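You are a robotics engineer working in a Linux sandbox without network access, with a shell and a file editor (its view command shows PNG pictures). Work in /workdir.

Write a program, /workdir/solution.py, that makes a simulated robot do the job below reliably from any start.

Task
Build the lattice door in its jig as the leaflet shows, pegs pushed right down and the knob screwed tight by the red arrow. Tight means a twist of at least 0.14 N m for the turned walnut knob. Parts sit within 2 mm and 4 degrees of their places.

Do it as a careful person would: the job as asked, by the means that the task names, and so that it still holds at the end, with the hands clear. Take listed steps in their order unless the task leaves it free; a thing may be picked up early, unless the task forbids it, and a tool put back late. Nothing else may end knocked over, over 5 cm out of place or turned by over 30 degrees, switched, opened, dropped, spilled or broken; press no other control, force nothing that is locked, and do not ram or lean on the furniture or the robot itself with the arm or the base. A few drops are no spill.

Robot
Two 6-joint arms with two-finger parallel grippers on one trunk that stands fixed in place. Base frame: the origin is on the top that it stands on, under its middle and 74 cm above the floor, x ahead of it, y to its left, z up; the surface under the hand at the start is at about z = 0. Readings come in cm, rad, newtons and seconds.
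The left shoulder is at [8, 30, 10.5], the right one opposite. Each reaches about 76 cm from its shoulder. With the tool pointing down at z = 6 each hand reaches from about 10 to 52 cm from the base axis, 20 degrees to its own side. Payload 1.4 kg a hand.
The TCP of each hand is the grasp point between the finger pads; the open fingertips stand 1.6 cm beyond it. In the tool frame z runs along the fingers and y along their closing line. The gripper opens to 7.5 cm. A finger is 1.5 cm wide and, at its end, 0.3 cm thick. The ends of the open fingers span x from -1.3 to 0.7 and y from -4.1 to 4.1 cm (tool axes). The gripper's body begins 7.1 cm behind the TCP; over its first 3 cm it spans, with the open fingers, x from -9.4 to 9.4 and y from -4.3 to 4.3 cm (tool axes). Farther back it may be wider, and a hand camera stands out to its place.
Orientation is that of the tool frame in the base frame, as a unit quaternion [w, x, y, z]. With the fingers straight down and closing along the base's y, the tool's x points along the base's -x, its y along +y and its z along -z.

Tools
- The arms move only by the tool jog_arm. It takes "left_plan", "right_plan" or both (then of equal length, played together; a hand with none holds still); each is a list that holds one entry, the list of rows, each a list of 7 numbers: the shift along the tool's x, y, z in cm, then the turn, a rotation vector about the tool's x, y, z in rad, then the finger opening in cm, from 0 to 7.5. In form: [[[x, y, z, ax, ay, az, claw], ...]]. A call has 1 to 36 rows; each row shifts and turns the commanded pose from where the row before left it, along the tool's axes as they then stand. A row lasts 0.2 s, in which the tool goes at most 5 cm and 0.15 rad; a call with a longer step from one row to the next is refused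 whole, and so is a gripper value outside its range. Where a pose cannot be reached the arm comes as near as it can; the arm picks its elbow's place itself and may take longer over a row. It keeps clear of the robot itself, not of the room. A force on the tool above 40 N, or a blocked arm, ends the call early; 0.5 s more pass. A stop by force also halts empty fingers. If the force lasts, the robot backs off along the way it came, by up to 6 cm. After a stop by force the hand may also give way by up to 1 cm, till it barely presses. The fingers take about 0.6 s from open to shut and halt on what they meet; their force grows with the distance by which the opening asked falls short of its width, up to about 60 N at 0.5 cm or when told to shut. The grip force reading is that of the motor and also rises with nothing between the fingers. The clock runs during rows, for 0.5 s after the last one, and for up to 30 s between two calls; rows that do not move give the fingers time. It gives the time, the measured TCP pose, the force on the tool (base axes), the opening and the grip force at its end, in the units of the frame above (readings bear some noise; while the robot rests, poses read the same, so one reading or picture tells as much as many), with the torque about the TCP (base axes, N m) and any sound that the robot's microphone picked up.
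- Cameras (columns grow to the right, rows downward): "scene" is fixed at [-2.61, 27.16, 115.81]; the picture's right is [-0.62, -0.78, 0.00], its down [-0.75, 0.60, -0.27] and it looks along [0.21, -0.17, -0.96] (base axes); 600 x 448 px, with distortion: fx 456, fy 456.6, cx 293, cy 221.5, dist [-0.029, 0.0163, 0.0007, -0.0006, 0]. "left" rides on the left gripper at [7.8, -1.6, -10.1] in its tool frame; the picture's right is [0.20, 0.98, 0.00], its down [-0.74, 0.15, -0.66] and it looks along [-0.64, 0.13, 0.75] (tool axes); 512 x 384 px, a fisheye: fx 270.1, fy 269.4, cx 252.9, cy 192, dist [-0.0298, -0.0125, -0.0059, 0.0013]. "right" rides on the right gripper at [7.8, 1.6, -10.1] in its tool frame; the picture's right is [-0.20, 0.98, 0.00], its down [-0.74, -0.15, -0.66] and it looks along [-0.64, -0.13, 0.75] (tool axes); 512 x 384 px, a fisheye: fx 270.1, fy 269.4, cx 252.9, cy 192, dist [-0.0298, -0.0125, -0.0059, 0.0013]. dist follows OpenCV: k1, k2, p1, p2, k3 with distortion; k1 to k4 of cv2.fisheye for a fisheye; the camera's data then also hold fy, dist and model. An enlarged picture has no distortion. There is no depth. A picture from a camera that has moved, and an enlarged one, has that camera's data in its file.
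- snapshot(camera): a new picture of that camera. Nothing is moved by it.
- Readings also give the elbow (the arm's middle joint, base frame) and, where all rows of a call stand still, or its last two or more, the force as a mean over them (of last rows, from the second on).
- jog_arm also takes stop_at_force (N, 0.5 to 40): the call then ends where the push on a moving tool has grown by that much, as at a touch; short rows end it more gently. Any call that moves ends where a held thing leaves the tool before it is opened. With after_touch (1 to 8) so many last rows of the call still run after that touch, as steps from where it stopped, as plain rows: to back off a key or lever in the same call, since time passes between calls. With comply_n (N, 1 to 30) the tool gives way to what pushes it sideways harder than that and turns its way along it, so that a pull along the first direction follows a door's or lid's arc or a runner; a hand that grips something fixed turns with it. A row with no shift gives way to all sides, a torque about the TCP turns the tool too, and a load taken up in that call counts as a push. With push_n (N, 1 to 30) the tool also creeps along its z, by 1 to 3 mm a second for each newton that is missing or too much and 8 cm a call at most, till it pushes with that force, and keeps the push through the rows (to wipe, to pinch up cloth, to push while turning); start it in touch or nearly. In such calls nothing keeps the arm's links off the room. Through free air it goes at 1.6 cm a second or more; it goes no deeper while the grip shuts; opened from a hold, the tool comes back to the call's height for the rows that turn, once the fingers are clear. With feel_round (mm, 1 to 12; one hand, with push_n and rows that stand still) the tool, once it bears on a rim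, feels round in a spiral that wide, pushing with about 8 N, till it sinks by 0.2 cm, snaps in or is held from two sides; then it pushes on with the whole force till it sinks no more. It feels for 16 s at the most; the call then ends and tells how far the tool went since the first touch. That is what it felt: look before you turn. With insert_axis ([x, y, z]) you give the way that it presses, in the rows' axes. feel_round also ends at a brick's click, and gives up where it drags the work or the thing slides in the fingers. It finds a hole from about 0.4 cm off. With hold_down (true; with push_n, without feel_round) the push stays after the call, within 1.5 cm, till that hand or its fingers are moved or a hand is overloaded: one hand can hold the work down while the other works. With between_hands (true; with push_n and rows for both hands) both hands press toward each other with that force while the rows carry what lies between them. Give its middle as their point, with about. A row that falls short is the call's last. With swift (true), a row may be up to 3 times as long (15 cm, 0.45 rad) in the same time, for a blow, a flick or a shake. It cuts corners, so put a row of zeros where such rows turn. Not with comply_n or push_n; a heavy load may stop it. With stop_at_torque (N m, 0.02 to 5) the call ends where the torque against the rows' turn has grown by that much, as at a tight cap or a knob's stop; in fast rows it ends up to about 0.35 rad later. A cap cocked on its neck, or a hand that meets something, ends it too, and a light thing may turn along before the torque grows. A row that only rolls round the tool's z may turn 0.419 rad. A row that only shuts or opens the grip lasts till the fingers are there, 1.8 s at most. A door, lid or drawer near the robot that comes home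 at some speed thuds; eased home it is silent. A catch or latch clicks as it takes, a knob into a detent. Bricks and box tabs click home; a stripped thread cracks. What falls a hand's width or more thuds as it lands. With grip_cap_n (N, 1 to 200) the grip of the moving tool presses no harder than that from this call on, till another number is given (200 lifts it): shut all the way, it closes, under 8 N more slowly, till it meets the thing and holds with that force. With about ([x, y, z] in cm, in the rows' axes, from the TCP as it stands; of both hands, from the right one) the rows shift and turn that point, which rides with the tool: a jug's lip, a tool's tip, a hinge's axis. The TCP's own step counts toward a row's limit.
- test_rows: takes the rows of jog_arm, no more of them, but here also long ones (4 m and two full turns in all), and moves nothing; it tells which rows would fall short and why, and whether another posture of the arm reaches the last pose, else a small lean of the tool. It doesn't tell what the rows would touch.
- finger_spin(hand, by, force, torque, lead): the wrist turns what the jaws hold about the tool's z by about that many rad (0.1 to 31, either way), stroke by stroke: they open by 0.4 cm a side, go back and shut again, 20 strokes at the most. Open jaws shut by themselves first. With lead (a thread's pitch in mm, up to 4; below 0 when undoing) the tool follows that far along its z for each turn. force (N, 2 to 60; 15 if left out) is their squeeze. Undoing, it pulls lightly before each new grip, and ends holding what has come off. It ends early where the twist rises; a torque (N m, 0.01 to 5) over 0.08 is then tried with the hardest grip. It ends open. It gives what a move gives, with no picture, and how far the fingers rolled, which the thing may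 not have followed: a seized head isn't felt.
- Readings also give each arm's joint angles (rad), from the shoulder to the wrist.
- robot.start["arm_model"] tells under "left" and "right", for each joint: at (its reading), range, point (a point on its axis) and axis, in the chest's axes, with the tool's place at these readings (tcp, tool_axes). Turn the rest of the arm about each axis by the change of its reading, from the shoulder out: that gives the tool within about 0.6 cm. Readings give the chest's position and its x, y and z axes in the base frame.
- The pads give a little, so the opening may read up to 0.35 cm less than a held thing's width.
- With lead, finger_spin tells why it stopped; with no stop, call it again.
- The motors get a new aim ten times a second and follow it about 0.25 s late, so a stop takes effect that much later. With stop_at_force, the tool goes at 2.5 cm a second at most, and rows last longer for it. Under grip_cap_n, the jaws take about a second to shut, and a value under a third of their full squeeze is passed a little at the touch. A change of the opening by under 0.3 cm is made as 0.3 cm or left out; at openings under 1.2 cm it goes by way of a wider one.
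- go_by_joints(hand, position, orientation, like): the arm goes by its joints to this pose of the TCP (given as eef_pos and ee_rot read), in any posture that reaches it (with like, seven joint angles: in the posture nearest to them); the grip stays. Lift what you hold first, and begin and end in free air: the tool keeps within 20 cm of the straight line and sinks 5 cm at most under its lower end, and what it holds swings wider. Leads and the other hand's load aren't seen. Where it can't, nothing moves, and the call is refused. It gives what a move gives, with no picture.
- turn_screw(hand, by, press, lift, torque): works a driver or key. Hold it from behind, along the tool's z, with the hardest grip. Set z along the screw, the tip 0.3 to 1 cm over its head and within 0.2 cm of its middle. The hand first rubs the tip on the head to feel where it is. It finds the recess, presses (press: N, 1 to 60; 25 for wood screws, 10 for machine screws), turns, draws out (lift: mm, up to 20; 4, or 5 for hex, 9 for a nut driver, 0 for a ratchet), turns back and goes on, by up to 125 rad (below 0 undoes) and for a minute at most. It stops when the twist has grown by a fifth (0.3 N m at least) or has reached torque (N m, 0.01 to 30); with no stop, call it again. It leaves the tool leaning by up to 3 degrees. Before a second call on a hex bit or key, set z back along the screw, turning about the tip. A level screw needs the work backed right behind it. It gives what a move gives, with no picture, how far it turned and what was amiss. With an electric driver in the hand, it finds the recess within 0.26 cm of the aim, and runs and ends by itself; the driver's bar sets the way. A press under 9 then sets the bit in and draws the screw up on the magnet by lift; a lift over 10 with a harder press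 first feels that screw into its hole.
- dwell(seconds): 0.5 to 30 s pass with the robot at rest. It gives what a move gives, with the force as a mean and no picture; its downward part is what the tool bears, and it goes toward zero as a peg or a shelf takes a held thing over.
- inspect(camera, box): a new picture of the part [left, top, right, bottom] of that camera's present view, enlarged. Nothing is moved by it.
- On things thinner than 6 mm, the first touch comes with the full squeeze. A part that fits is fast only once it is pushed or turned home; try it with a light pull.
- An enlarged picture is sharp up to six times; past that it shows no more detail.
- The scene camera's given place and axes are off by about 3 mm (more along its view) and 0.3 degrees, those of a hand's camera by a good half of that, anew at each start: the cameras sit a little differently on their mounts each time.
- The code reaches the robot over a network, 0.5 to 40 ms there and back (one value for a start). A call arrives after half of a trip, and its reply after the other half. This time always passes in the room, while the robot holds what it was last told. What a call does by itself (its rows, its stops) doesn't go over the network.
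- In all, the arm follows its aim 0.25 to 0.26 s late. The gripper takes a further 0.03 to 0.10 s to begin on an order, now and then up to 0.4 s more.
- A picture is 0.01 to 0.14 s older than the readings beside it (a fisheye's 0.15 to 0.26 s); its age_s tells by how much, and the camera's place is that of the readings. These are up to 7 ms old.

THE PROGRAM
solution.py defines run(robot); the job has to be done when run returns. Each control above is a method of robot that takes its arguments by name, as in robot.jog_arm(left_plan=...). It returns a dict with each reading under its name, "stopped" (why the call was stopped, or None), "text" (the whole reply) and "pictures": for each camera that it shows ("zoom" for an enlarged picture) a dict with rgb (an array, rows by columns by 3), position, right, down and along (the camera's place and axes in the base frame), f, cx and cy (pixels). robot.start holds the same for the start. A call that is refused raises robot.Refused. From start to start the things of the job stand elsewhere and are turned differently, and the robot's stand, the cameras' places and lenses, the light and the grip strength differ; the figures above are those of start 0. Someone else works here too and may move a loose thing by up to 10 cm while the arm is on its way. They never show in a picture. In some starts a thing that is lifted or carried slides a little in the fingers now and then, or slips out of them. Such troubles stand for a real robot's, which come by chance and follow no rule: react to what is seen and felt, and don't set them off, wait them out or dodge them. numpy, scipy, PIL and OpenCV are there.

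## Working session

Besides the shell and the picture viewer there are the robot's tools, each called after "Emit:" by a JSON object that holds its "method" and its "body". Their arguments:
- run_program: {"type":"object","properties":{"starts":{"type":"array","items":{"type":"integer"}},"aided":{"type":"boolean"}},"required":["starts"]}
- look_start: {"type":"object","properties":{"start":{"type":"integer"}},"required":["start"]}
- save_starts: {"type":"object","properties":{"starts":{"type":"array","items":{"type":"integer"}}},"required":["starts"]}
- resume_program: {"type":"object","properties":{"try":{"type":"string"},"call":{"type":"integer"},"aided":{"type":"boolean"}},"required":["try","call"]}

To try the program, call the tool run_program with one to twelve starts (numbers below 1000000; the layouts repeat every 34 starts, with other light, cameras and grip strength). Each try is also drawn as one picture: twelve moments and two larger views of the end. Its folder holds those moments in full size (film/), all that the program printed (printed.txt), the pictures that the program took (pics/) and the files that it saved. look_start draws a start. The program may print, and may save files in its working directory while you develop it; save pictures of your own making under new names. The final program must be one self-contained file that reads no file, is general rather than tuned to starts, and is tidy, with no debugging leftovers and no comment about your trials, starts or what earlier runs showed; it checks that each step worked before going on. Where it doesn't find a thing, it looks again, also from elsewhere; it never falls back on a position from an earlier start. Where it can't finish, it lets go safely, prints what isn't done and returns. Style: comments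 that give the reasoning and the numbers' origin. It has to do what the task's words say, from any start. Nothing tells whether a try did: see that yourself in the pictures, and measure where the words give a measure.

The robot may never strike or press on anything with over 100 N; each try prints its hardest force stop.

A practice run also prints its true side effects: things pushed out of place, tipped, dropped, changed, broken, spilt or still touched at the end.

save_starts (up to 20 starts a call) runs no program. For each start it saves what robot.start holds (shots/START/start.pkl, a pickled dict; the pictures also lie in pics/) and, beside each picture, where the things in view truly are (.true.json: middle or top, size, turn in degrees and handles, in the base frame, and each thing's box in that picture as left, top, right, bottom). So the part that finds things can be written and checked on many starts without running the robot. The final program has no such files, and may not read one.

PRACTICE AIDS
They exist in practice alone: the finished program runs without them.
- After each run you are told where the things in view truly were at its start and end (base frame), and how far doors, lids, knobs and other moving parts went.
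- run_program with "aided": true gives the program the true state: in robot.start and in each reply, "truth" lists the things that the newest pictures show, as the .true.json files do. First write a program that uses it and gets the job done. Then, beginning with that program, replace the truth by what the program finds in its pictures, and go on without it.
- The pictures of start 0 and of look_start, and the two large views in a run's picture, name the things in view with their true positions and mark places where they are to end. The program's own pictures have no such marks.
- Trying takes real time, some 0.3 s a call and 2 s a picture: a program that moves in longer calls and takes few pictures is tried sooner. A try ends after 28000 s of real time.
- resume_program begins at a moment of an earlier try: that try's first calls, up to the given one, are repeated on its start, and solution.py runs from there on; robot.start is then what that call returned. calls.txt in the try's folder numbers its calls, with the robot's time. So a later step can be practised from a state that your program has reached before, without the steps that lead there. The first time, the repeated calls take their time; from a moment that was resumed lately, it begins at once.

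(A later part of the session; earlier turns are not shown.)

```bash
cd /workdir; cat parts/80_fitting.py parts/90_job.py src/dbg.py
```

```text
# ------------------------------------------------------------------------------------------------- fitting

# The play of the joints is less than the arms' stick and slip, so each part is led in by touch. It comes down
# leaning (roll) and set back from its place, till a lower edge is below the height at which it has to fit
# between others (entry); it slides till that edge meets the wall on one side, and is righted along that wall.
Lead = collections.namedtuple("Lead", "entry roll back sides")
LEADS = {STUDDED: Lead(0.54, 0, 0.12, (-1,)), PLAIN: Lead(0.54, 0, 0.12, (-1,)), RAIL: Lead(0.8, 0, 0.15, (1,)),
         PEG: Lead(1.6, 0.3, 0.3, (1, -1)), LONG: Lead(1.2, 0.35, 0.22, (1, -1)), SHORT: Lead(1.2, 0.35, 0.22, (1, -1)),
         BRACE: Lead(1.2, 0.35, 0.18, (1, -1)), KNOB: Lead(0.8, 0, 0, (1,))}


def door(bench):
    return [(JIG, bench.jig)] + [(thing.kind.shape, thing.pose) for thing in bench.placed.values()]


def carry_over(bench, arm, grip, where):
    """Carry the held part to above this pose, which it then has in place of any twin."""
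    kind = arm.load
    tool = stance(arm, bench.room(arm, parked=True), kind, where, grip, SPARES[-1])
    arm.hold = min(arm.hold @ kind.twins, key=lambda hold: gap(tool @ hold, where)[1])
    bench.travel(arm, shifted(where, HOVER * Z) @ inv(arm.hold))


def set_down(bench, arm, grip, where):
    carry_over(bench, arm, grip, where)
    for height in (1.5, 0.4, -0.2):
        arm.steer(shifted(where, height * Z) @ inv(arm.hold))
    log("  set down", deg(untwist(inv(where) @ arm.tool @ arm.hold)))  #DBG
    thing = let_go(arm, SPARES[0])
    thing.pose = pose((*thing.place[:2], where[2, 3]), level(thing.pose)[:3, :3])
    bench.loose.append(thing)
    return thing


def refit(bench, views, slots, doubt=0.05):
    """Fit parts of the door anew, within its plane."""
    for slot in slots:
        thing = bench.placed[slot]
        others = [(JIG, bench.jig, -0.03)] + [(t.kind.shape, t.pose, -0.01) for t in bench.placed.values() if t is not thing]
        fit = match(views, [(thing.kind.shape, thing.pose)], thing.pose,
                    [doubt, doubt, 1e-3, 1e-4, 1e-4, 1e-4 if thing.kind.round else doubt / thing.kind.half[0]], others)
        if fit.score > 0.12:
            thing.pose = fit.motion @ thing.pose
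        if slot is list(bench.placed)[-1] or fit.score < 0.3 or gap(fit.motion, np.eye(4))[1] > 0.003: log("  refit %s %.2f %d" % (thing.kind.name, fit.score, fit.support), 10 * deg(untwist(inv(bench.jig @ slot.pose) @ thing.pose))[[0, 1, 5]] * [1, 1, 0.1], fit.covariance is not None and 10 * np.sqrt(np.diag(fit.covariance))[:2])  #DBG


def review(bench, arm):
    """Look down on the door and learn how its parts lie. Returns the views."""
    corners = apply(bench.jig, [(a * 11, b * 13.5, BOARD) for a, b in CORNERS])
    if not any(bench.go_to_one(arm, bench.vantages(arm, corners, distance)) for distance in (25, 30, 35)):
        raise Trouble("there is no view of the door")
    views = [bench.view(arm, np.vstack([corner, blend(pose(corner), bench.jig, 1.08)[:3, 3] + BOARD * Z,
                                        (corner + corners) / 2])) for corner in corners]
    fit = arm.locate(views, [(JIG, bench.jig)], bench.bodies(0.1)[1:])
    log("  review", fit and "%.2f %d" % (fit.score, fit.support))  #DBG
    refit(bench, views, bench.placed)
    for view in views: dump("review", view, Fit(0, traces=[Trace(view, door(bench), np.eye(4), ())]))  #DBG
    return views


def align(bench, arm):
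    """Over the door, learn where the hand truly is and how the part sits in it."""
    kind = arm.load
    views = close_ups(bench, arm, kind, arm.tool @ arm.hold)
    held, before = [(kind.shape, arm.tool @ arm.hold, 0.1)], arm.tool
    fit = arm.locate(views + [bench.view(arm)], door(bench), held)
    log("  align", fit and "%.2f %d" % (fit.score, fit.support), (arm.tool - before)[:3, 3], fit and deg(np.sqrt(np.diag(fit.covariance))))  #DBG
    dump("align", views[0], fit)  #DBG
    return fit is not None and measure_hold(bench, arm, views, 0.5)


def offset(arm, where):
    """The held part's twist from this pose."""
    return untwist(inv(where) @ arm.tool @ arm.hold)


def insert(bench, arm, slot, grip):
    kind, where, lead = slot.kind, slot_pose(bench, slot), LEADS[slot.kind]
    carry_over(bench, arm, grip, where)
    if kind.round:
        arm.hold = arm.hold @ turned(heading(arm.hold[1, :3]) * Z - math.pi / 2 * Z)
        where = where @ turned(heading((inv(where) @ arm.tool @ arm.hold)[:3, 0]) * Z)
    align(bench, arm)

    def tool(roll, across, height, along=0.0):
        edge = kind.half * [0, side, -1]
        return where @ pose(edge + (along, side * across, height), rot(-side * roll * X)) @ pose(-edge) @ inv(arm.hold)

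    def state(tag):
        edge = kind.half * [0, side, -1]
        now = inv(where) @ arm.tool @ arm.hold
        at = (apply(now, edge) - edge) * [1, side, 1]
        log("   %-6s" % tag, np.round(10 * at, 1), np.round(np.degrees(rotvec(now[:3, :3])), 1), np.round(np.array(arm.reply[arm.name + "_wrist_force"]) @ where[:3, :3] * [1, side, 1], 1))
        return at

    done = 0
    for attempt in range(10):
        sides = sorted(lead.sides, key=lambda s: -slack(arm.reach(where @ turned(-s * lead.roll * X) @ pose(2 * Z) @ inv(arm.hold), -1)))
        side = sides[0]
        if attempt:
            arm.move(shifted(where, (lead.entry + 1.8) * Z) @ inv(arm.hold))
        arm.steer(tool(lead.roll, -lead.back, lead.entry + 1.5))
        arm.steer(tool(lead.roll, -lead.back, lead.entry + 0.8))
        align(bench, arm)
        arm.steer(tool(lead.roll, -lead.back, lead.entry + 0.3))
        log("  attempt", attempt, side, deg(arm.lag)); state("above")
        arm.glide([tool(lead.roll, -lead.back, lead.entry - 0.25)])
        state("touch")
        arm.glide([tool(lead.roll, across, lead.entry - 0.35) for across in np.linspace(-lead.back, 0.35, 5)])
        state("slide")
        arm.glide([tool((1 - share) * lead.roll, 0.35 - 0.15 * share, lead.entry - 0.35 - 0.35 * share) for share in np.linspace(0, 1, 9)])
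        height = state("right")[2]
        for k in range(8):
            if height < 0.2:
                break
            inside = height < lead.entry - 0.25
            if not inside and k > 1:
                break
            size = 0.15 + 0.1 * k
            arm.glide([tool(0, 0, max(height - 0.7, -0.5), size * math.sin(a)) for a in np.linspace(0, 2 * math.pi, 13)])
            height = state("sweep")[2]
        done += height < 0.25
        if done >= PECKS.get(kind, 1) and height < 0.25:
            break
    else:
        raise Trouble("no fit")
    align(bench, arm); state('seen')
    if kind is KNOB:
        for _ in range(4):
            reply = arm.took(arm.robot.finger_spin(hand=arm.name, by=31, force=15, torque=0.2, lead=1))
            log(reply["text"])
    thing = let_go(arm)
    thing.pose = where
    bench.placed[slot] = thing
    review(bench, arm)


# ------------------------------------------------------------------------------------------------- the job

def lacking(bench):
    """How many parts of each kind are still to be found (below 0: too many were made out)."""
    open_slots = [slot.kind for step in STEPS for slot in step if slot not in bench.placed]
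    return {kind: open_slots.count(kind) - sum(thing.kind is kind for thing in bench.loose) for kind in KINDS}


def advance(bench, slots):
    """Make the best carry toward one of these slots."""
    slot = slots[0]
    options = [(plan(bench, thing, slot), thing) for thing in bench.loose if thing.kind is slot.kind]
    options = [option for option in options if option[0]]
    if not options:
        bench.loose = [thing for thing in bench.loose if thing.kind is not slot.kind]
        survey(bench)
        raise Trouble(f"no {slot.kind.name} was to be had")
    carry, thing = min(options, key=lambda option: option[0].cost)
    log(slot.kind.name, carry.arm.name, "cost %.1f" % carry.cost, thing.place, None if carry.target is None else carry.target[:3, 3])  #DBG
    take(bench, carry.arm, thing, carry.grip, carry.spare)
    if carry.target is None:
        insert(bench, carry.arm, slot, carry.grip)
    else:
        set_down(bench, carry.arm, carry.grip, carry.target)


def recover(bench):
    for arm in bench.arms:
        if arm.load and arm.width < 0.15:
            bench.hints.append(arm.tool[:3, 3])
            arm.load = arm.hold = None
        if arm.tool[2, 3] < 8:
            arm.rise(8.5 - arm.tool[2, 3])
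        if arm.load: raise RuntimeError  #DBG
    while bench.hints:
        look_round(bench, bench.hints.pop())


import pickle, time
from PIL import Image
np.set_printoptions(precision=3,suppress=True,linewidth=200)
def draw(view,traces=(),k=1,gain=1.3):
    im=cv2.resize(np.clip(view.rgb*float(gain),0,255).astype(np.uint8),None,fx=k,fy=k,interpolation=cv2.INTER_CUBIC)
    for t in traces:
        if t.view is not view: continue
        ag=getattr(t,'agreed',np.ones(len(t.pixels)))
        for p,a in zip(t.pixels,ag):
            cv2.circle(im,tuple(int(round(x)) for x in ((p+.5)*k-.5)*16),16,(0,255,0) if a>.3 else (255,255,0) if a>.1 else (255,0,0),-1,cv2.LINE_AA,4)
    return im
_n=[0]
def dump(tag,view,*fits):
    _n[0]+=1
    Image.fromarray(draw(view,[t for f in fits if f for t in f.traces])).save('d%04d_%s.jpg'%(_n[0],tag),quality=88)
def deg(six): return np.r_[six[:3],np.degrees(six[3:])]

VIEWS=[]
def keep_view(arm,view):
    view.arm=arm.name;view.number=len(VIEWS);view.q=arm.q;view.width=arm.width;VIEWS.append(view)
def pack(v):
    return dict(rgb=v.rgb,f=v.f,cx=v.centre[0],cy=v.centre[1],camera=v.camera,pal=(v.palette.offset,v.palette.gain,v.palette.doubt),balls=v.balls,
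      blockers=[(1 if s is FINGERS[1] else -1 if s is FINGERS[-1] else 0,w,m) for s,w,m in v.blockers if s in (FINGERS[1],FINGERS[-1],PALM)],arm=v.arm,q=v.q,width=v.width,seed=tuple(getattr(v,'seed',())))
def unpack(d):
    p=Palette();p.offset,p.gain,p.doubt=d['pal']
    v=View(d,d['camera'],p,[(FINGERS[k] if k else PALM,w,m) for k,w,m in d['blockers']]);v.balls=d['balls'];v.arm=d['arm'];v.q=d['q'];v.width=d['width'];v.seed=d.get('seed');return v
def save(name,**k): pickle.dump(k,open(name,'wb'))
_log=[None]
def log(*a):
    if _log[0] is None: _log[0]=open('log.txt','w');_log.append(time.time())
    print('%4d'%(time.time()-_log[1]),*a,file=_log[0],flush=True)

class Counted:
    def __init__(s,robot,n=0): s.r=robot;s.n=n;s.start=robot.start;s.Refused=robot.Refused
    def __getattr__(s,k):
        f=getattr(s.r,k)
        def g(**a):
            s.n+=1;return f(**a)
        return g
def _ids(robot):
    o={'robot':robot,'Bench':Bench,'Arm':Arm,'Thing':Thing,'Palette':Palette}
    for i,k in enumerate(KINDS): o['k%d'%i]=k
    for i,k in enumerate(s for st in STEPS for s in st): o['s%d'%i]=k
    return o
def checkpoint(bench,tag):
    robot=bench.arms[0].robot;ids={id(v):k for k,v in _ids(robot).items()}
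    class P(pickle.Pickler):
        def persistent_id(s,o): return ids.get(id(o))
    for a in bench.arms: a.reply={k:v for k,v in a.reply.items() if k!='pictures'}
    with open('cp_%d.pkl'%robot.n,'wb') as f: P(f).dump(bench)
    log('CHECKPOINT',robot.n,tag)
def restore(robot,path):
    ids=_ids(robot)
    class U(pickle.Unpickler):
        def persistent_load(s,k): return ids[k]
    if robot is not None: robot.n=int(path.split('_')[-1][:-4])
    return U(open(path,'rb')).load()
def face(t):
    up=t.pose[2,:3];k=np.abs(up).argmax();return ('+' if up[k]>0 else '-')+'xyz'[k]
def inventory(bench):
    log([sum(t.kind is k for t in bench.loose) for k in KINDS],' '.join('%s%s(%.0f,%.0f,%.1f)'%(t.kind.name[:3],face(t),*t.place) for t in bench.loose))
```

```bash
cd /workdir; sed -n 8,38p parts/30_arm.py; cat parts/50_survey.py
```

```text
FOLDED = np.array([0, -0.5, 2.05, 1.4, 0, 0])  # the hand drawn in, 16 cm above the bench


def forward(base, q):
    """The tool's pose at these joint angles, and the place and the axis of each joint."""
    out, side = np.array([math.cos(q[0]), math.sin(q[0]), 0]), np.array([-math.sin(q[0]), math.cos(q[0]), 0])
    pitches = np.array([q[1], q[1] + q[2] - FOREARM_BEND, q[1] + q[2] + q[3]])
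    links = np.outer(np.sin(pitches), out) + np.outer(np.cos(pitches), Z)
    places = np.cumsum([base, 2 * out, UPPER_ARM * links[0], FOREARM * links[1], WRIST * links[2], 0 * Z], axis=0)
    front = math.cos(pitches[2]) * out - math.sin(pitches[2]) * Z
    axes = np.column_stack([front, side, links[2]]) @ rot(q[4] * X) @ rot(q[5] * Z)
    return pose(places[5] + axes @ HAND, axes), places, np.array([Z, side, side, side, front, axes[:, 2]])


def inverse(base, tool):
    """The joint angles for a pose of the tool, whatever their ranges; None beyond the links' reach."""
    x, y, z = (tool[:3, 3] - tool[:3, :3] @ HAND - base).tolist()
    (ax, bx, cx), (ay, by, cy), (_, _, cz) = tool[:3, :3].tolist()
    turn = math.atan2(y, x)
    c, s = math.cos(turn), math.sin(turn)
    pitch = math.atan2(c * cx + s * cy, cz) % (2 * math.pi)
    r, z = math.hypot(x, y) - 2 - WRIST * math.sin(pitch), z - WRIST * math.cos(pitch)
    cosine = (r * r + z * z - UPPER_ARM ** 2 - FOREARM ** 2) / (2 * UPPER_ARM * FOREARM)
    if abs(cosine) > 1:
        return None
    bend = math.acos(cosine)
    shoulder = math.atan2(r, z) - math.atan2(FOREARM * math.sin(bend), UPPER_ARM + FOREARM * cosine)
    elbow = bend + FOREARM_BEND
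    return np.array([turn, shoulder, elbow, pitch - shoulder - elbow, math.asin(min(1, max(-1, s * cx - c * cy))),
                     math.atan2(c * ay - s * ax, c * by - s * bx)])

# ------------------------------------------------------------------------------------------ finding things

class Map:
    """A grid of points over a part of the bench, on which views are laid together."""

    def __init__(self, frame, low, high, cell, height):
        xs, ys = np.arange(low[0], high[0], cell), np.arange(low[1], high[1], cell)
        self.cell, self.shape = cell, (len(xs), len(ys))
        grid = np.stack([*np.meshgrid(xs, ys, indexing="ij"), np.full(self.shape, height)], axis=-1)
        self.points = apply(frame, grid.reshape(-1, 3))

    def blend(self, views, features, bodies=()):
        """features(view, colours) at each point, from the steepest view that sees it, and where any does."""
        total, best = None, np.full(len(self.points), 0.35)
        for view in views:
            pixels = view.project(self.points)
            steep = unit(view.camera[:3, 3] - self.points)[:, 2]
            seen = np.flatnonzero(view.inside(pixels) & (steep > best))
            seen = seen[~view.hidden(self.points[seen], bodies)]
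            values = features(view, view.colours(pixels.reshape(*self.shape, 2)).reshape(-1, 3)[seen])
            total = np.zeros((len(best), values.shape[1]), np.float32) if total is None else total
            total[seen], best[seen] = values, steep[seen]
        return total.reshape(*self.shape, -1), best.reshape(self.shape) > 0.35

    def find_plate(self, views, half, sign):
        """The likeliest pose, up to a half turn, of a rectangle that is warmer (sign 1) or colder (-1) in
        colour than each of its four borders, and by how much."""
        span = COLOURS[PLY, :2] - COLOURS[BLUE, :2]
        warmth, seen = self.blend(views, lambda view, rgb: chroma(rgb)[:, :2] @ span[:, None] / (span @ span))
        warmth, seen = sign * warmth[..., 0] * seen, seen.astype(np.float32)
        size = math.ceil((math.hypot(*half) + 3) / self.cell)
        u, v = np.mgrid[-size:size + 1, -size:size + 1] * self.cell
        best = (-1.0, None)
        for yaw in np.arange(-math.pi / 2, math.pi / 2 - 0.01, math.pi / 16):
            x, y = u * math.cos(yaw) + v * math.sin(yaw), v * math.cos(yaw) - u * math.sin(yaw)
            along, across = np.abs(x) < half[0], np.abs(y) < half[1]
            masks = [along & across] + [across & (np.abs(x - s * (half[0] + 1.2)) < 1.2) for s in (-1, 1)]
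            masks += [along & (np.abs(y - s * (half[1] + 1.2)) < 1.2) for s in (-1, 1)]
            kernels = [(mask / mask.sum()).astype(np.float32) for mask in masks]
            shares = np.array([cv2.filter2D(seen, -1, k, borderType=cv2.BORDER_CONSTANT) for k in kernels])
            means = np.array([cv2.filter2D(warmth, -1, k, borderType=cv2.BORDER_CONSTANT) for k in kernels])
            means /= np.maximum(shares, 0.01)
            merit = np.where(shares.min(axis=0) > 0.35, means[0] - (means[1:].max(axis=0) + means[1:].mean(axis=0)) / 2, -1)
            if merit.max() > best[0]:
                best = (float(merit.max()), pose(self.points[merit.argmax()] * [1, 1, 0], rot(yaw * Z)))
        return best


def sample(view, points):
    """The median colour of those points that show."""
    points = points[view.inside(view.project(points)) & ~view.hidden(points)]
    return np.median(view.colours(view.project(points)[None])[0], axis=0) if len(points) > 2 else None


def learn_colours(view, jig):
    grid = np.array([(x, y, BOARD) for x in np.arange(-11, 11.1, 0.5) for y in np.arange(-13, 13.1, 0.5)])
    x, y = np.abs(grid[:, :2]).T
    colours = [sample(view, apply(jig, grid[mask])) for mask in ((x > 7.8) & (y < 7.5) | (y > 10.2) & (x < 5),
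                                                                 (x < 6) & (y < 8.5))]
    if all(colour is not None for colour in colours):
        view.palette.learn(*colours)


def spot_jig(view):
    """The jig's pose as this view has it, if it shows: a cold panel on warm plywood, and the red arrow."""
    eye = view.camera[:3, 3]
    contrast, jig = Map(np.eye(4), eye - 55, eye + 55, 0.6, 1.4).find_plate([view], (6.9, 9.4), -1)
    if contrast < 0.4:
        return None
    learn_colours(view, jig)
    fit = match([view], [(JIG, jig)], jig, [0.8, 0.8, 0.8, 0.04, 0.04, 0.08])
    log("spot %.2f %.2f" % (contrast, fit.score), deg(untwist(fit.motion @ jig)))  #DBG
    dump("spot", view, fit)  #DBG
    if fit.score < 0.18:
        return None
    ends = [fit.motion @ jig @ turned(k * math.pi * Z) for k in (0, 1)]
    colours = [sample(view, apply(end, [(-11.5 + 0.2 * a, 0.2 * b, BOARD) for a, b in CORNERS])) for end in ends]
    red = [0.5 if colour is None else (chroma(colour) - view.palette.offset)[0] for colour in colours]
    return ends[int(np.argmax(red))] if abs(red[0] - red[1]) > 0.2 else None


def level(where):
    return pose(where[:3, 3] * [1, 1, 0], rot(heading(where[:3, 0]) * Z))


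def find_jig(bench):
    """Look down on the middle of the arms' reach, from side to side. Returns the arm that saw the jig."""
    for distance, y in itertools.product((36, 30), (12, -12, 24, -24, 2, -2)):
        arm, area = bench.arms[y > 0], [(31 + 11 * a, y + 13 * b, 1) for a, b in CORNERS]
        jig = spot_jig(bench.view(arm)) if bench.go_to_one(arm, bench.vantages(arm, area, distance)) else None
        if jig is not None:
            bench.jig = level(jig)
            return arm
    raise Trouble("the jig is not to be seen")


def calibrate(bench, arm, landmarks, count):
    """Look at the landmarks from postures that are as unlike as can be, which shows the joints' errors."""
    choices = [c for _, where in landmarks for distance in (21, 27, 35) for c in bench.vantages(arm, where[:3, 3], distance)]
    been, good = [arm.q], 0
    for _ in range(2 * count):
        choices.sort(key=lambda c: -min(np.abs(c[1] - q) @ [2, 1, 1, 1, 1, 0.7] for q in been) + 3 * c[0][2, 2])
        if good == count or not bench.go_to_one(arm, choices):
            break
        been.append(arm.q)
        before = arm.tool  #DBG
        fit = arm.locate([bench.view(arm)], landmarks)
        log("cal", arm.name, fit and "%.2f %d" % (fit.score, fit.support), deg(untwist(inv(before) @ arm.tool)))  #DBG
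        good += fit is not None
    if good < 3:
        raise Trouble(f"the {arm.name} camera does not make out the jig")


def set_up(bench, arm):
    """Teach an arm its camera's colours and mount, and its own errors."""
    for distance in (30, 36, 42, 26):
        if bench.go_to_one(arm, bench.vantages(arm, bench.jig[:3, 3], distance)):
            jig = spot_jig(bench.view(arm))
            if jig is not None:
                arm.errors[18:20] += bench.jig[:2, 3] - jig[:2, 3]
                break
    else:
        raise Trouble(f"the {arm.name} camera does not find the jig")
    arm.find_mount()
    view = bench.view(arm)
    if arm.locate([view], [(JIG, bench.jig)]):
        learn_colours(view, bench.jig)
    calibrate(bench, arm, [(JIG, bench.jig)], 5)


def scan(bench, targets, distance=28):
    """A wide view of each target, taken by the nearer hand."""
    views = []
    for arm in bench.arms:
        for target in targets:
            if arm is min(bench.arms, key=lambda a: np.linalg.norm(a.foot - target)):
                if bench.go_to_one(arm, bench.vantages(arm, target, distance) + bench.vantages(arm, target, distance + 8)):
                    views.append(bench.view(arm))
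    return views


def bench_map(bench, cell, middle=(0, 0, 0), radius=200):
    """A map of the bench's top within a square about a point."""
    middle, (low, high) = apply(inv(bench.jig), middle)[:2], np.transpose([BENCH_X, BENCH_Y])
    return Map(bench.jig, np.clip(middle - radius, low, high - 5), np.clip(middle + radius, low + 5, high), cell, 0.6)


def best_views(views, points, bodies=()):
    """The views in order of how fully, how steeply and from how near they show these points."""
    def merit(view):
        shown = view.inside(view.project(points), 4) & ~view.hidden(points, bodies)
        sight = view.camera[:3, 3] - points.mean(axis=0)
        return shown.mean() ** 3 * unit(sight)[2] / np.linalg.norm(sight)
    return sorted(views, key=merit, reverse=True)


def find_tray(bench, views):
    chart = bench_map(bench, 0.6)
    for view in views:
        view.blockers.append((JIG, bench.jig, 0.3))
    _, tray = chart.find_plate(views, TRAY.high[:2], 1)
    for view in views:
        view.blockers.pop()
    if tray is not None:
        view = best_views(views, apply(tray, [(a * 11, b * 13, 1) for a, b in CORNERS] + [Z]))[0]
        ends = [tray @ turned(k * math.pi * Z) for k in (0, 1)]
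        fits = [match([view], [(TRAY, end)], end, [0.6, 0.6, 0.1, 0.005, 0.005, 0.06]) for end in ends]
        fit, end = max(zip(fits, ends), key=lambda pair: pair[0].score)
        log("tray", [round(f.score, 2) for f in fits], deg(untwist(inv(bench.jig) @ fit.motion @ end)))  #DBG
        if fit.score > 0.15:
            bench.tray = level(fit.motion @ end)


def find_leaflet(bench, views):
    """The leaflet is the one large pale patch. Its foot is the straight stretch of the patch's near edge."""
    chart = bench_map(bench, 0.4)
    chart.points[:, 2] = 0
    pale, _ = chart.blend(views, lambda view, rgb: view.palette.shares(rgb)[:, [WHITE, MAPLE]].sum(axis=1, keepdims=True))
    patch = cv2.morphologyEx((cv2.blur(pale[..., 0], (3, 3)) > 0.6).astype(np.uint8), cv2.MORPH_OPEN, np.ones((5, 5)))
    patch[:int(-BENCH_X[0] / chart.cell)] = 0
    columns = np.flatnonzero(patch.any(axis=0))
    edge = chart.points.reshape(*chart.shape, 3)[patch.argmax(axis=0)[columns], columns]
    foot = edge[:0]
    for a, b in zip(edge, edge[40:]):
        on_line = edge[np.abs(np.cross(edge - a, unit(b - a))[:, 2]) < 0.5]
        foot = max(foot, on_line, key=len)
    if len(foot) * chart.cell > 25:
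        # It is an A3 sheet that leans back by 30 degrees; the box also takes in the fold behind it.
        middle, axes = (foot[0] + foot[-1]) / 2, rot((heading(foot[-1] - foot[0]) - math.pi / 2) * Z)
        half = max(21.5, np.linalg.norm(foot[-1] - foot[0]) / 2, 43 - np.linalg.norm(foot[-1] - foot[0]) / 2)
        bench.leaflet = (pose(middle, axes @ rot(0.52 * Y)) @ pose((7.7, 0, 15)), (8, half, 16))
        log("leaflet", apply(inv(bench.jig), middle), half)  #DBG


def strongest_strip(points, width):
    """Among scattered points, the straight unbroken strip of this width that holds the most. Returns its
    middle, heading and length, and which points are in it."""
    angles = np.arange(120) * math.pi / 120
    across = (points[:, :2] - points[:, :2].mean(axis=0)) @ np.array([-np.sin(angles), np.cos(angles)])
    bins = np.round((across - across.min()) / 0.1).astype(int)
    counts = np.array([np.bincount(column, minlength=bins.max() + 1) for column in bins.T], np.float32)
    counts = cv2.blur(cv2.blur(counts, (int(width / 0.1) | 1, 1), borderType=cv2.BORDER_CONSTANT), (5, 1))
    angle, offset = np.unravel_index(counts.argmax(), counts.shape)
    inside = np.abs(bins[:, angle] - offset) * 0.1 <= width / 2 + 0.1
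    along = points @ [math.cos(angles[angle]), math.sin(angles[angle]), 0]
    ordered = np.sort(along[inside])
    run = max(np.split(ordered, np.flatnonzero(np.diff(ordered) > 1.5) + 1), key=len)
    inside &= (along >= run[0]) & (along <= run[-1])
    middle = points[inside].mean(axis=0)
    middle += ((run[0] + run[-1]) / 2 - along[inside].mean()) * rot(angles[angle] * Z)[:, 0]
    return middle, angles[angle], run[-1] - run[0] + 0.2, inside


def rest_on(ground, middle, yaw, kind, rest, overhang=0.3):
    """The pose of a part that lies in one of its rests along a heading over a point. Like any straight thing,
    it bears on the highest line between two points of the ground to either side of its middle."""
    corners, axes = np.vstack([apply(rest, block.corners) for block in kind.shape.blocks]), rot(yaw * Z)
    half = max(corners[:, 0].max() - overhang, 0.1)
    spots = np.linspace(-half, half, 2 * math.ceil(half / 0.4) + 2)
    heights = ground.heights(middle + np.outer(spots, axes[:, 0]))
    near, far = np.split(np.array([spots, heights]), 2, axis=1)
    slopes = (far[1] - near[1][:, None]) / (far[0] - near[0][:, None])
    levels = near[1][:, None] - slopes * near[0][:, None] - 1e-3 * np.abs(slopes)
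    slope = slopes.flat[levels.argmax()] * (not kind.round)
    return pose((*middle[:2], levels.max() - corners[:, 2].min()), axes @ rot(-math.atan(slope) * Y)) @ rest


def resting(ground, middle, yaw, kind, rest):
    """The poses that such a part may have: its ends may or may not reach a step, and a peg may be in a hole."""
    where, other = (rest_on(ground, middle, yaw, kind, rest, overhang) for overhang in (0.2, 1.3))
    if kind is PEG and abs(rest[2, 2]) > 0.9 and where[2, 3] > 3:
        return [where, shifted(where, -1.0 * Z)]
    return [where, other] if gap(where, other)[0] > 0.1 else [where]


def guesses(ground, material, middle, yaw, length):
    """The kinds of part, with poses, that might show as this strip."""
    for kind in KINDS:
        for rest in kind.rests if kind.material == material else ():
            half = np.abs(rest[:3, :3]) @ kind.half
            # A part may show shorter where it is hidden, and longer by its height in a slanting view.
            spare = 2 * half[0] - length
            if -1.5 - 1.5 * half[2] < spare < 1.5 + 0.9 * half[0]:
                for shift in (0,) if abs(spare) < 1 else (-spare / 2, 0, spare / 2):
                    for where in resting(ground, middle + shift * rot(yaw * Z)[:, 0], yaw, kind, rest):
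                        yield kind, where


def seated(ground, kind, where, eye):
    """A single view tells depth badly: move a fitted pose along the line of sight till it rests on the ground.
    Returns that pose, if it is near, and how far the part's ends had to go."""
    frame, sight = axis_frame(kind, where), where[:3, 3] - eye
    rest = max(kind.rests, key=lambda r: (r[2, 2] * where[2, 2] + (frame @ r)[0, 2] * where[0, 2] + (frame @ r)[1, 2] * where[1, 2])
               if kind.round else np.sum((kind.twins @ inv(where) @ frame @ r)[:, range(3), range(3)], axis=1).max())
    options = []
    for option in resting(ground, where[:3, 3], heading(frame[:3, 0]), kind, rest):
        option = shifted(option, sight * [1, 1, 0] * (option[2, 3] - where[2, 3]) / sight[2])
        option = min(option @ kind.twins, key=lambda twin: gap(twin, where)[1])
        distance, angle = gap(option, where)
        options.append((distance + np.abs((option - where)[2, :3]) @ kind.half * 0.7, option))
    distance, option = min(options, key=lambda pair: pair[0])
    return (option if distance < 1.1 else where), distance


def axis_frame(kind, where):
    """A level frame at a part's middle, with its x along the part."""
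    axis = where[:3, 2] if kind.round else where[:3, 0]
    return pose(where[:3, 3], rot(heading(axis) * Z))


def filling(view, shape, where, others):
    """The pixels that a shape covers, one in four of them, with the material that it shows at each."""
    labels = np.full(view.rgb.shape[:2], OTHER, np.uint8)
    for block in shape.blocks:
        corners = apply(where, block.corners)
        hull = cv2.convexHull(np.round(8 * view.project(corners)).astype(np.int32))
        cv2.fillConvexPoly(labels, hull, block.material, shift=3)
    rows, columns = 2 * np.argwhere(labels[::2, ::2] != OTHER).T
    pixels = np.column_stack([columns, rows])
    seen = ~view.hidden(view.on_level(pixels, where[2, 3] + 0.2), others)
    return view.rgb[rows[seen], columns[seen]], labels[rows[seen], columns[seen]]


def weigh(view, kind, where, doubt, others):
    """Fit a part to a view. Returns the evidence for it and its pose. The evidence, in pixels along the part,
    is that of the edges that agree and of the inside that has the right colour, less what fails to show."""
    fit = match([view], [(kind.shape, where)], axis_frame(kind, where), doubt, others)
    where = fit.motion @ where
    colours, labels = filling(view, kind.shape, where, others)
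    if not fit.traces or len(labels) < 8:
        return -1.0, where, fit
    trace, own = fit.traces[0], np.sum(view.palette.shares(colours) * KIN[labels], axis=1).mean()
    outline = trace.outline * trace.length
    edges = (trace.agreed - np.where(trace.outline, 0.22, 0.06)) @ trace.length
    fit.own = own, edges / (outline.sum() + 30)  #DBG
    if own < 0.45 or edges < 0.08 * (outline.sum() + 30):
        return -1.0, where, fit
    # Where a whole stretch of the part shows no outline on either side, the part is not there.
    stretch = ((apply(inv(where), trace.points)[:, 0] + 15) / 1.5).astype(int)
    lengths = np.bincount(stretch, outline)
    missing = lengths @ (np.bincount(stretch, outline * trace.agreed) < 0.15 * lengths)
    return edges - 2 * missing + (own - 0.7) * outline.sum(), where, fit


def right_way_round(views, kind, where, others):
    """A long part fills the same box after a half turn about any axis. With the pose held fast, the edges that
    these four share count alike, and the notches and laps decide."""
    turns, merits = [np.eye(4)] + [turned(math.pi * axis) for axis in (X, Y, Z)], np.zeros(4)
    for view in views:
        fitted = match([view], [(kind.shape, where)], where, [0.15, 0.15, 0.15, 0.02, 0.01, 0.01], others).motion @ where
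        for k, turn in enumerate(turns):
            fit = match([view], [(kind.shape, fitted @ turn)], where, [0.02] + [1e-3] * 2 + [1e-4] * 3, others)
            merits[k] += sum((trace.agreed - np.where(trace.outline, 0.3, 0.15)) @ trace.length for trace in fit.traces)
    log("   round", kind.name, merits.astype(int))  #DBG
    return where @ turns[merits.argmax()]


def has_stud(view, stile):
    """Whether brass shows where the stud of an upright stile would stand."""
    points = np.array(list(itertools.product(*[np.linspace(-0.7, 0.7, 15)] * 2, [1.2])))
    shares = view.palette.shares(view.colours(view.project(apply(stile, points))[None]))[0]
    return np.mean(shares[:, BRASS] > 0.6) > 0.06


Strip = collections.namedtuple("Strip", "material middle yaw length")


def axis_points(strip, beyond=0.0):
    return strip.middle + np.outer(np.linspace(-1, 1, 9) * (strip.length / 2 + beyond), rot(strip.yaw * Z)[:, 0])


def find_strips(bench, views, middle=(0, 0, 0), radius=200):
    """Strips of the parts' colours that these views show, apart from the parts that are known."""
    chart = bench_map(bench, 0.2 if radius > 8 else 0.1, middle, radius)
    chart.points[:, 2] += Room(bench.fixtures(combs=False)).heights(chart.points)
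    known = [(thing.kind.shape, thing.pose, 0.35) for thing in [*bench.placed.values(), *bench.loose]]
    if bench.leaflet:
        known.append((Shape([box(*np.outer(bench.leaflet[1], (-1, 1)), WHITE)], spacing=50), bench.leaflet[0], 0.3))
    shares, _ = chart.blend(views, lambda view, rgb: view.palette.shares(rgb)[:, [CHERRY, MAPLE, WALNUT]], known)
    cherry, maple, walnut = (cv2.blur(shares[..., k], (3, 3)) for k in range(3))
    # Walnut that stands on wood shines as red as cherry, but cherry parts are all broad.
    broad = cv2.morphologyEx((cherry > 0.5).astype(np.uint8), cv2.MORPH_OPEN, np.ones((int(1.2 / chart.cell),) * 2))
    slim = (cherry + walnut > 0.5) & (cv2.dilate(broad, np.ones((int(1.8 / chart.cell),) * 2)) == 0)
    for material, mask, width, least in ((CHERRY, broad > 0, 2.8, 8), (MAPLE, maple > 0.5, 0.8, 1.5), (WALNUT, slim, 0.9, 0.35)):
        count, labels = cv2.connectedComponents(cv2.dilate(mask.astype(np.uint8), np.ones((5, 5))))
        for label in range(1, count):
            points = chart.points[(mask & (labels == label)).ravel()]
            while len(points):
                *strip, inside = strongest_strip(points, width)
                if inside.sum() * chart.cell ** 2 < least:
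                    break
                yield Strip(material, *strip)
                local = (points - strip[0]) @ rot(strip[1] * Z)
                points = points[(np.abs(local[:, 0]) > strip[2] / 2 + 0.6) | (np.abs(local[:, 1]) > width / 2 + 0.6)]


def covers(thing, point):
    return np.all(np.abs(apply(inv(thing.pose), point)) < thing.kind.half + 0.7)


def overlap(a, b):
    one, other = carried(a.pose, a.kind.spheres), carried(b.pose, b.kind.spheres)
    return np.mean(np.min(cdist(one[:, :3], other[:, :3]) - one[:, 3:] - other[:, 3], axis=1) < 0.3) > 0.3


def examine(bench, seed):
    """Look at a strip from half a radian to either side, where notches show as gaps and a standing peg differs
    from a lying one, and add the parts that it is made of."""
    arm = min(bench.arms, key=lambda a: np.linalg.norm(a.foot - seed.middle))
    ends, views = axis_points(seed, 2.5), []
    for slant in (-0.55, 0.55):
        side = rot(seed.yaw * Z) @ rot(slant * X) @ Z
        if any(bench.go_to_one(arm, bench.vantages(arm, ends, distance + 0.3 * seed.length, side)) for distance in (17, 23, 30)):
            views.append(bench.view(arm, np.vstack([ends + 2.5 * way for way in (X, Y, -X, -Y, Z)])))
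            views[-1].seed = seed  #DBG
    for thing in make_out(bench, views, seed):
        if not thing.kind.round:
            arm.locate(views[-1:], [(thing.kind.shape, thing.pose)], bench.bodies(-0.25), looseness(arm, thing, 0.3))


def looseness(arm, thing, doubt):
    """The covariance of a loose part's pose in a tool's frame: if it lies level, its height is known."""
    slanted = np.abs(thing.pose[2, :3]).max() < 0.9998
    return spread(inv(arm.tool) @ axis_frame(thing.kind, thing.pose),
                  [doubt, doubt, *([0.15, 0.1, 0.03] if slanted else [0.03, 0.004, 0.004]), doubt / max(thing.kind.half[0], 2)])


def make_out(bench, views, seed):
    """Each guess that fits one view is tried in the other; those that fit both and rest on the ground win."""
    ground, others, found = Room(bench.fixtures(combs=False)), bench.bodies(-0.25), []
    for view, other in zip(views, views[::-1]):
        for strip in find_strips(bench, [view], seed.middle, seed.length / 2 + 5):
            if strip.material != seed.material or cdist(axis_points(strip), axis_points(seed)).min() > 2:
                continue
            doubt = [0.5, 0.35, 0.2, 0.1, 0.02 + 0.1 / strip.length, 0.02 + 0.2 / strip.length]
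            tried = [(*weigh(view, kind, where, doubt, others)[:2], kind) for kind, where in guesses(ground, *strip)]
            for evidence, where, kind in sorted(tried, key=lambda entry: -entry[0])[:4]:
                if evidence > 0:
                    more, second, fit = weigh(other, kind, where, [0.25] * 3 + [0.05, 0.02, 0.02], others)
                    rest, afloat = seated(ground, kind, blend(where, second, 0.5), (view.camera + other.camera)[:3, 3] / 2)
                    unseen = other.hidden(apply(where, kind.spheres[:, :3]), others).mean() > 0.6
                    if more > 0 or unseen:
                        doubtful = (gap(where, second)[0] / 1.2) ** 2 + np.clip((afloat - 0.5) / 1.4, 0, 0.7) ** 2
                        found.append(((evidence + max(more, 0)) * math.exp(-doubtful), Thing(kind, rest)))
                        found[-1][1].dbg = other, fit, (int(evidence), int(more), round(gap(where, second)[0], 1), round(afloat, 1))  #DBG
    found.sort(key=lambda entry: -entry[0])
    log("id", seed.middle, [(t.kind.name[:5], face(t), int(e), t.dbg[2]) for e, t in found[:5]])  #DBG
    things = []
    for _, thing in found:
        if not any(overlap(thing, known) or overlap(known, thing) for known in bench.loose + things):
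            if thing.kind.half[0] > 5:
                thing.pose = right_way_round(views, thing.kind, thing.pose, others)
            if thing.kind in (STUDDED, PLAIN) and thing.pose[2, 2] > 0.9:
                thing.kind = STUDDED if any(has_stud(view, thing.pose) for view in views) else PLAIN
            things.append(thing)
            dump("id", *thing.dbg[:2]); del thing.dbg  #DBG
    bench.loose += things
    return things


def examine_all(bench, seeds):
    """Examine the seeds hand by hand, the nearest one next, but for those that a found part explains."""
    seeds, last = list(seeds), bench.arms[0].tool[:3, 3]
    while seeds:
        seed = seeds.pop(int(np.argmin([np.linalg.norm(s.middle - last) + 100 * (s.middle[1] > 0) for s in seeds])))
        if not any(thing.kind.material == seed.material and covers(thing, seed.middle) for thing in bench.loose):
            examine(bench, seed)
            last = seed.middle


def survey(bench):
    """Look over the whole bench, each time from other places, and examine all that is not known yet."""
    shift = (0, 1, -1)[bench.surveys % 3]
    bench.surveys += 1
    xs, ys = np.add((-22, 0, 21), -5 * abs(shift)), np.linspace(BENCH_Y[0] + 12, BENCH_Y[1] - 12, 6) + 6 * shift
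    views = scan(bench, [apply(bench.jig, (x, y, 0)) for k, y in enumerate(ys) for x in xs[::(-1) ** k]])
    if bench.tray is None:
        find_tray(bench, views)
    if bench.leaflet is None:
        find_leaflet(bench, views)
    examine_all(bench, find_strips(bench, views))
    inventory(bench)  #DBG
    bench.scan = [v.number for v in views]  #DBG


def look_round(bench, place):
    """Find what lies unknown within 18 cm of a place."""
    examine_all(bench, find_strips(bench, scan(bench, [place * [1, 1, 0]]), place, 18))
    inventory(bench)  #DBG
```

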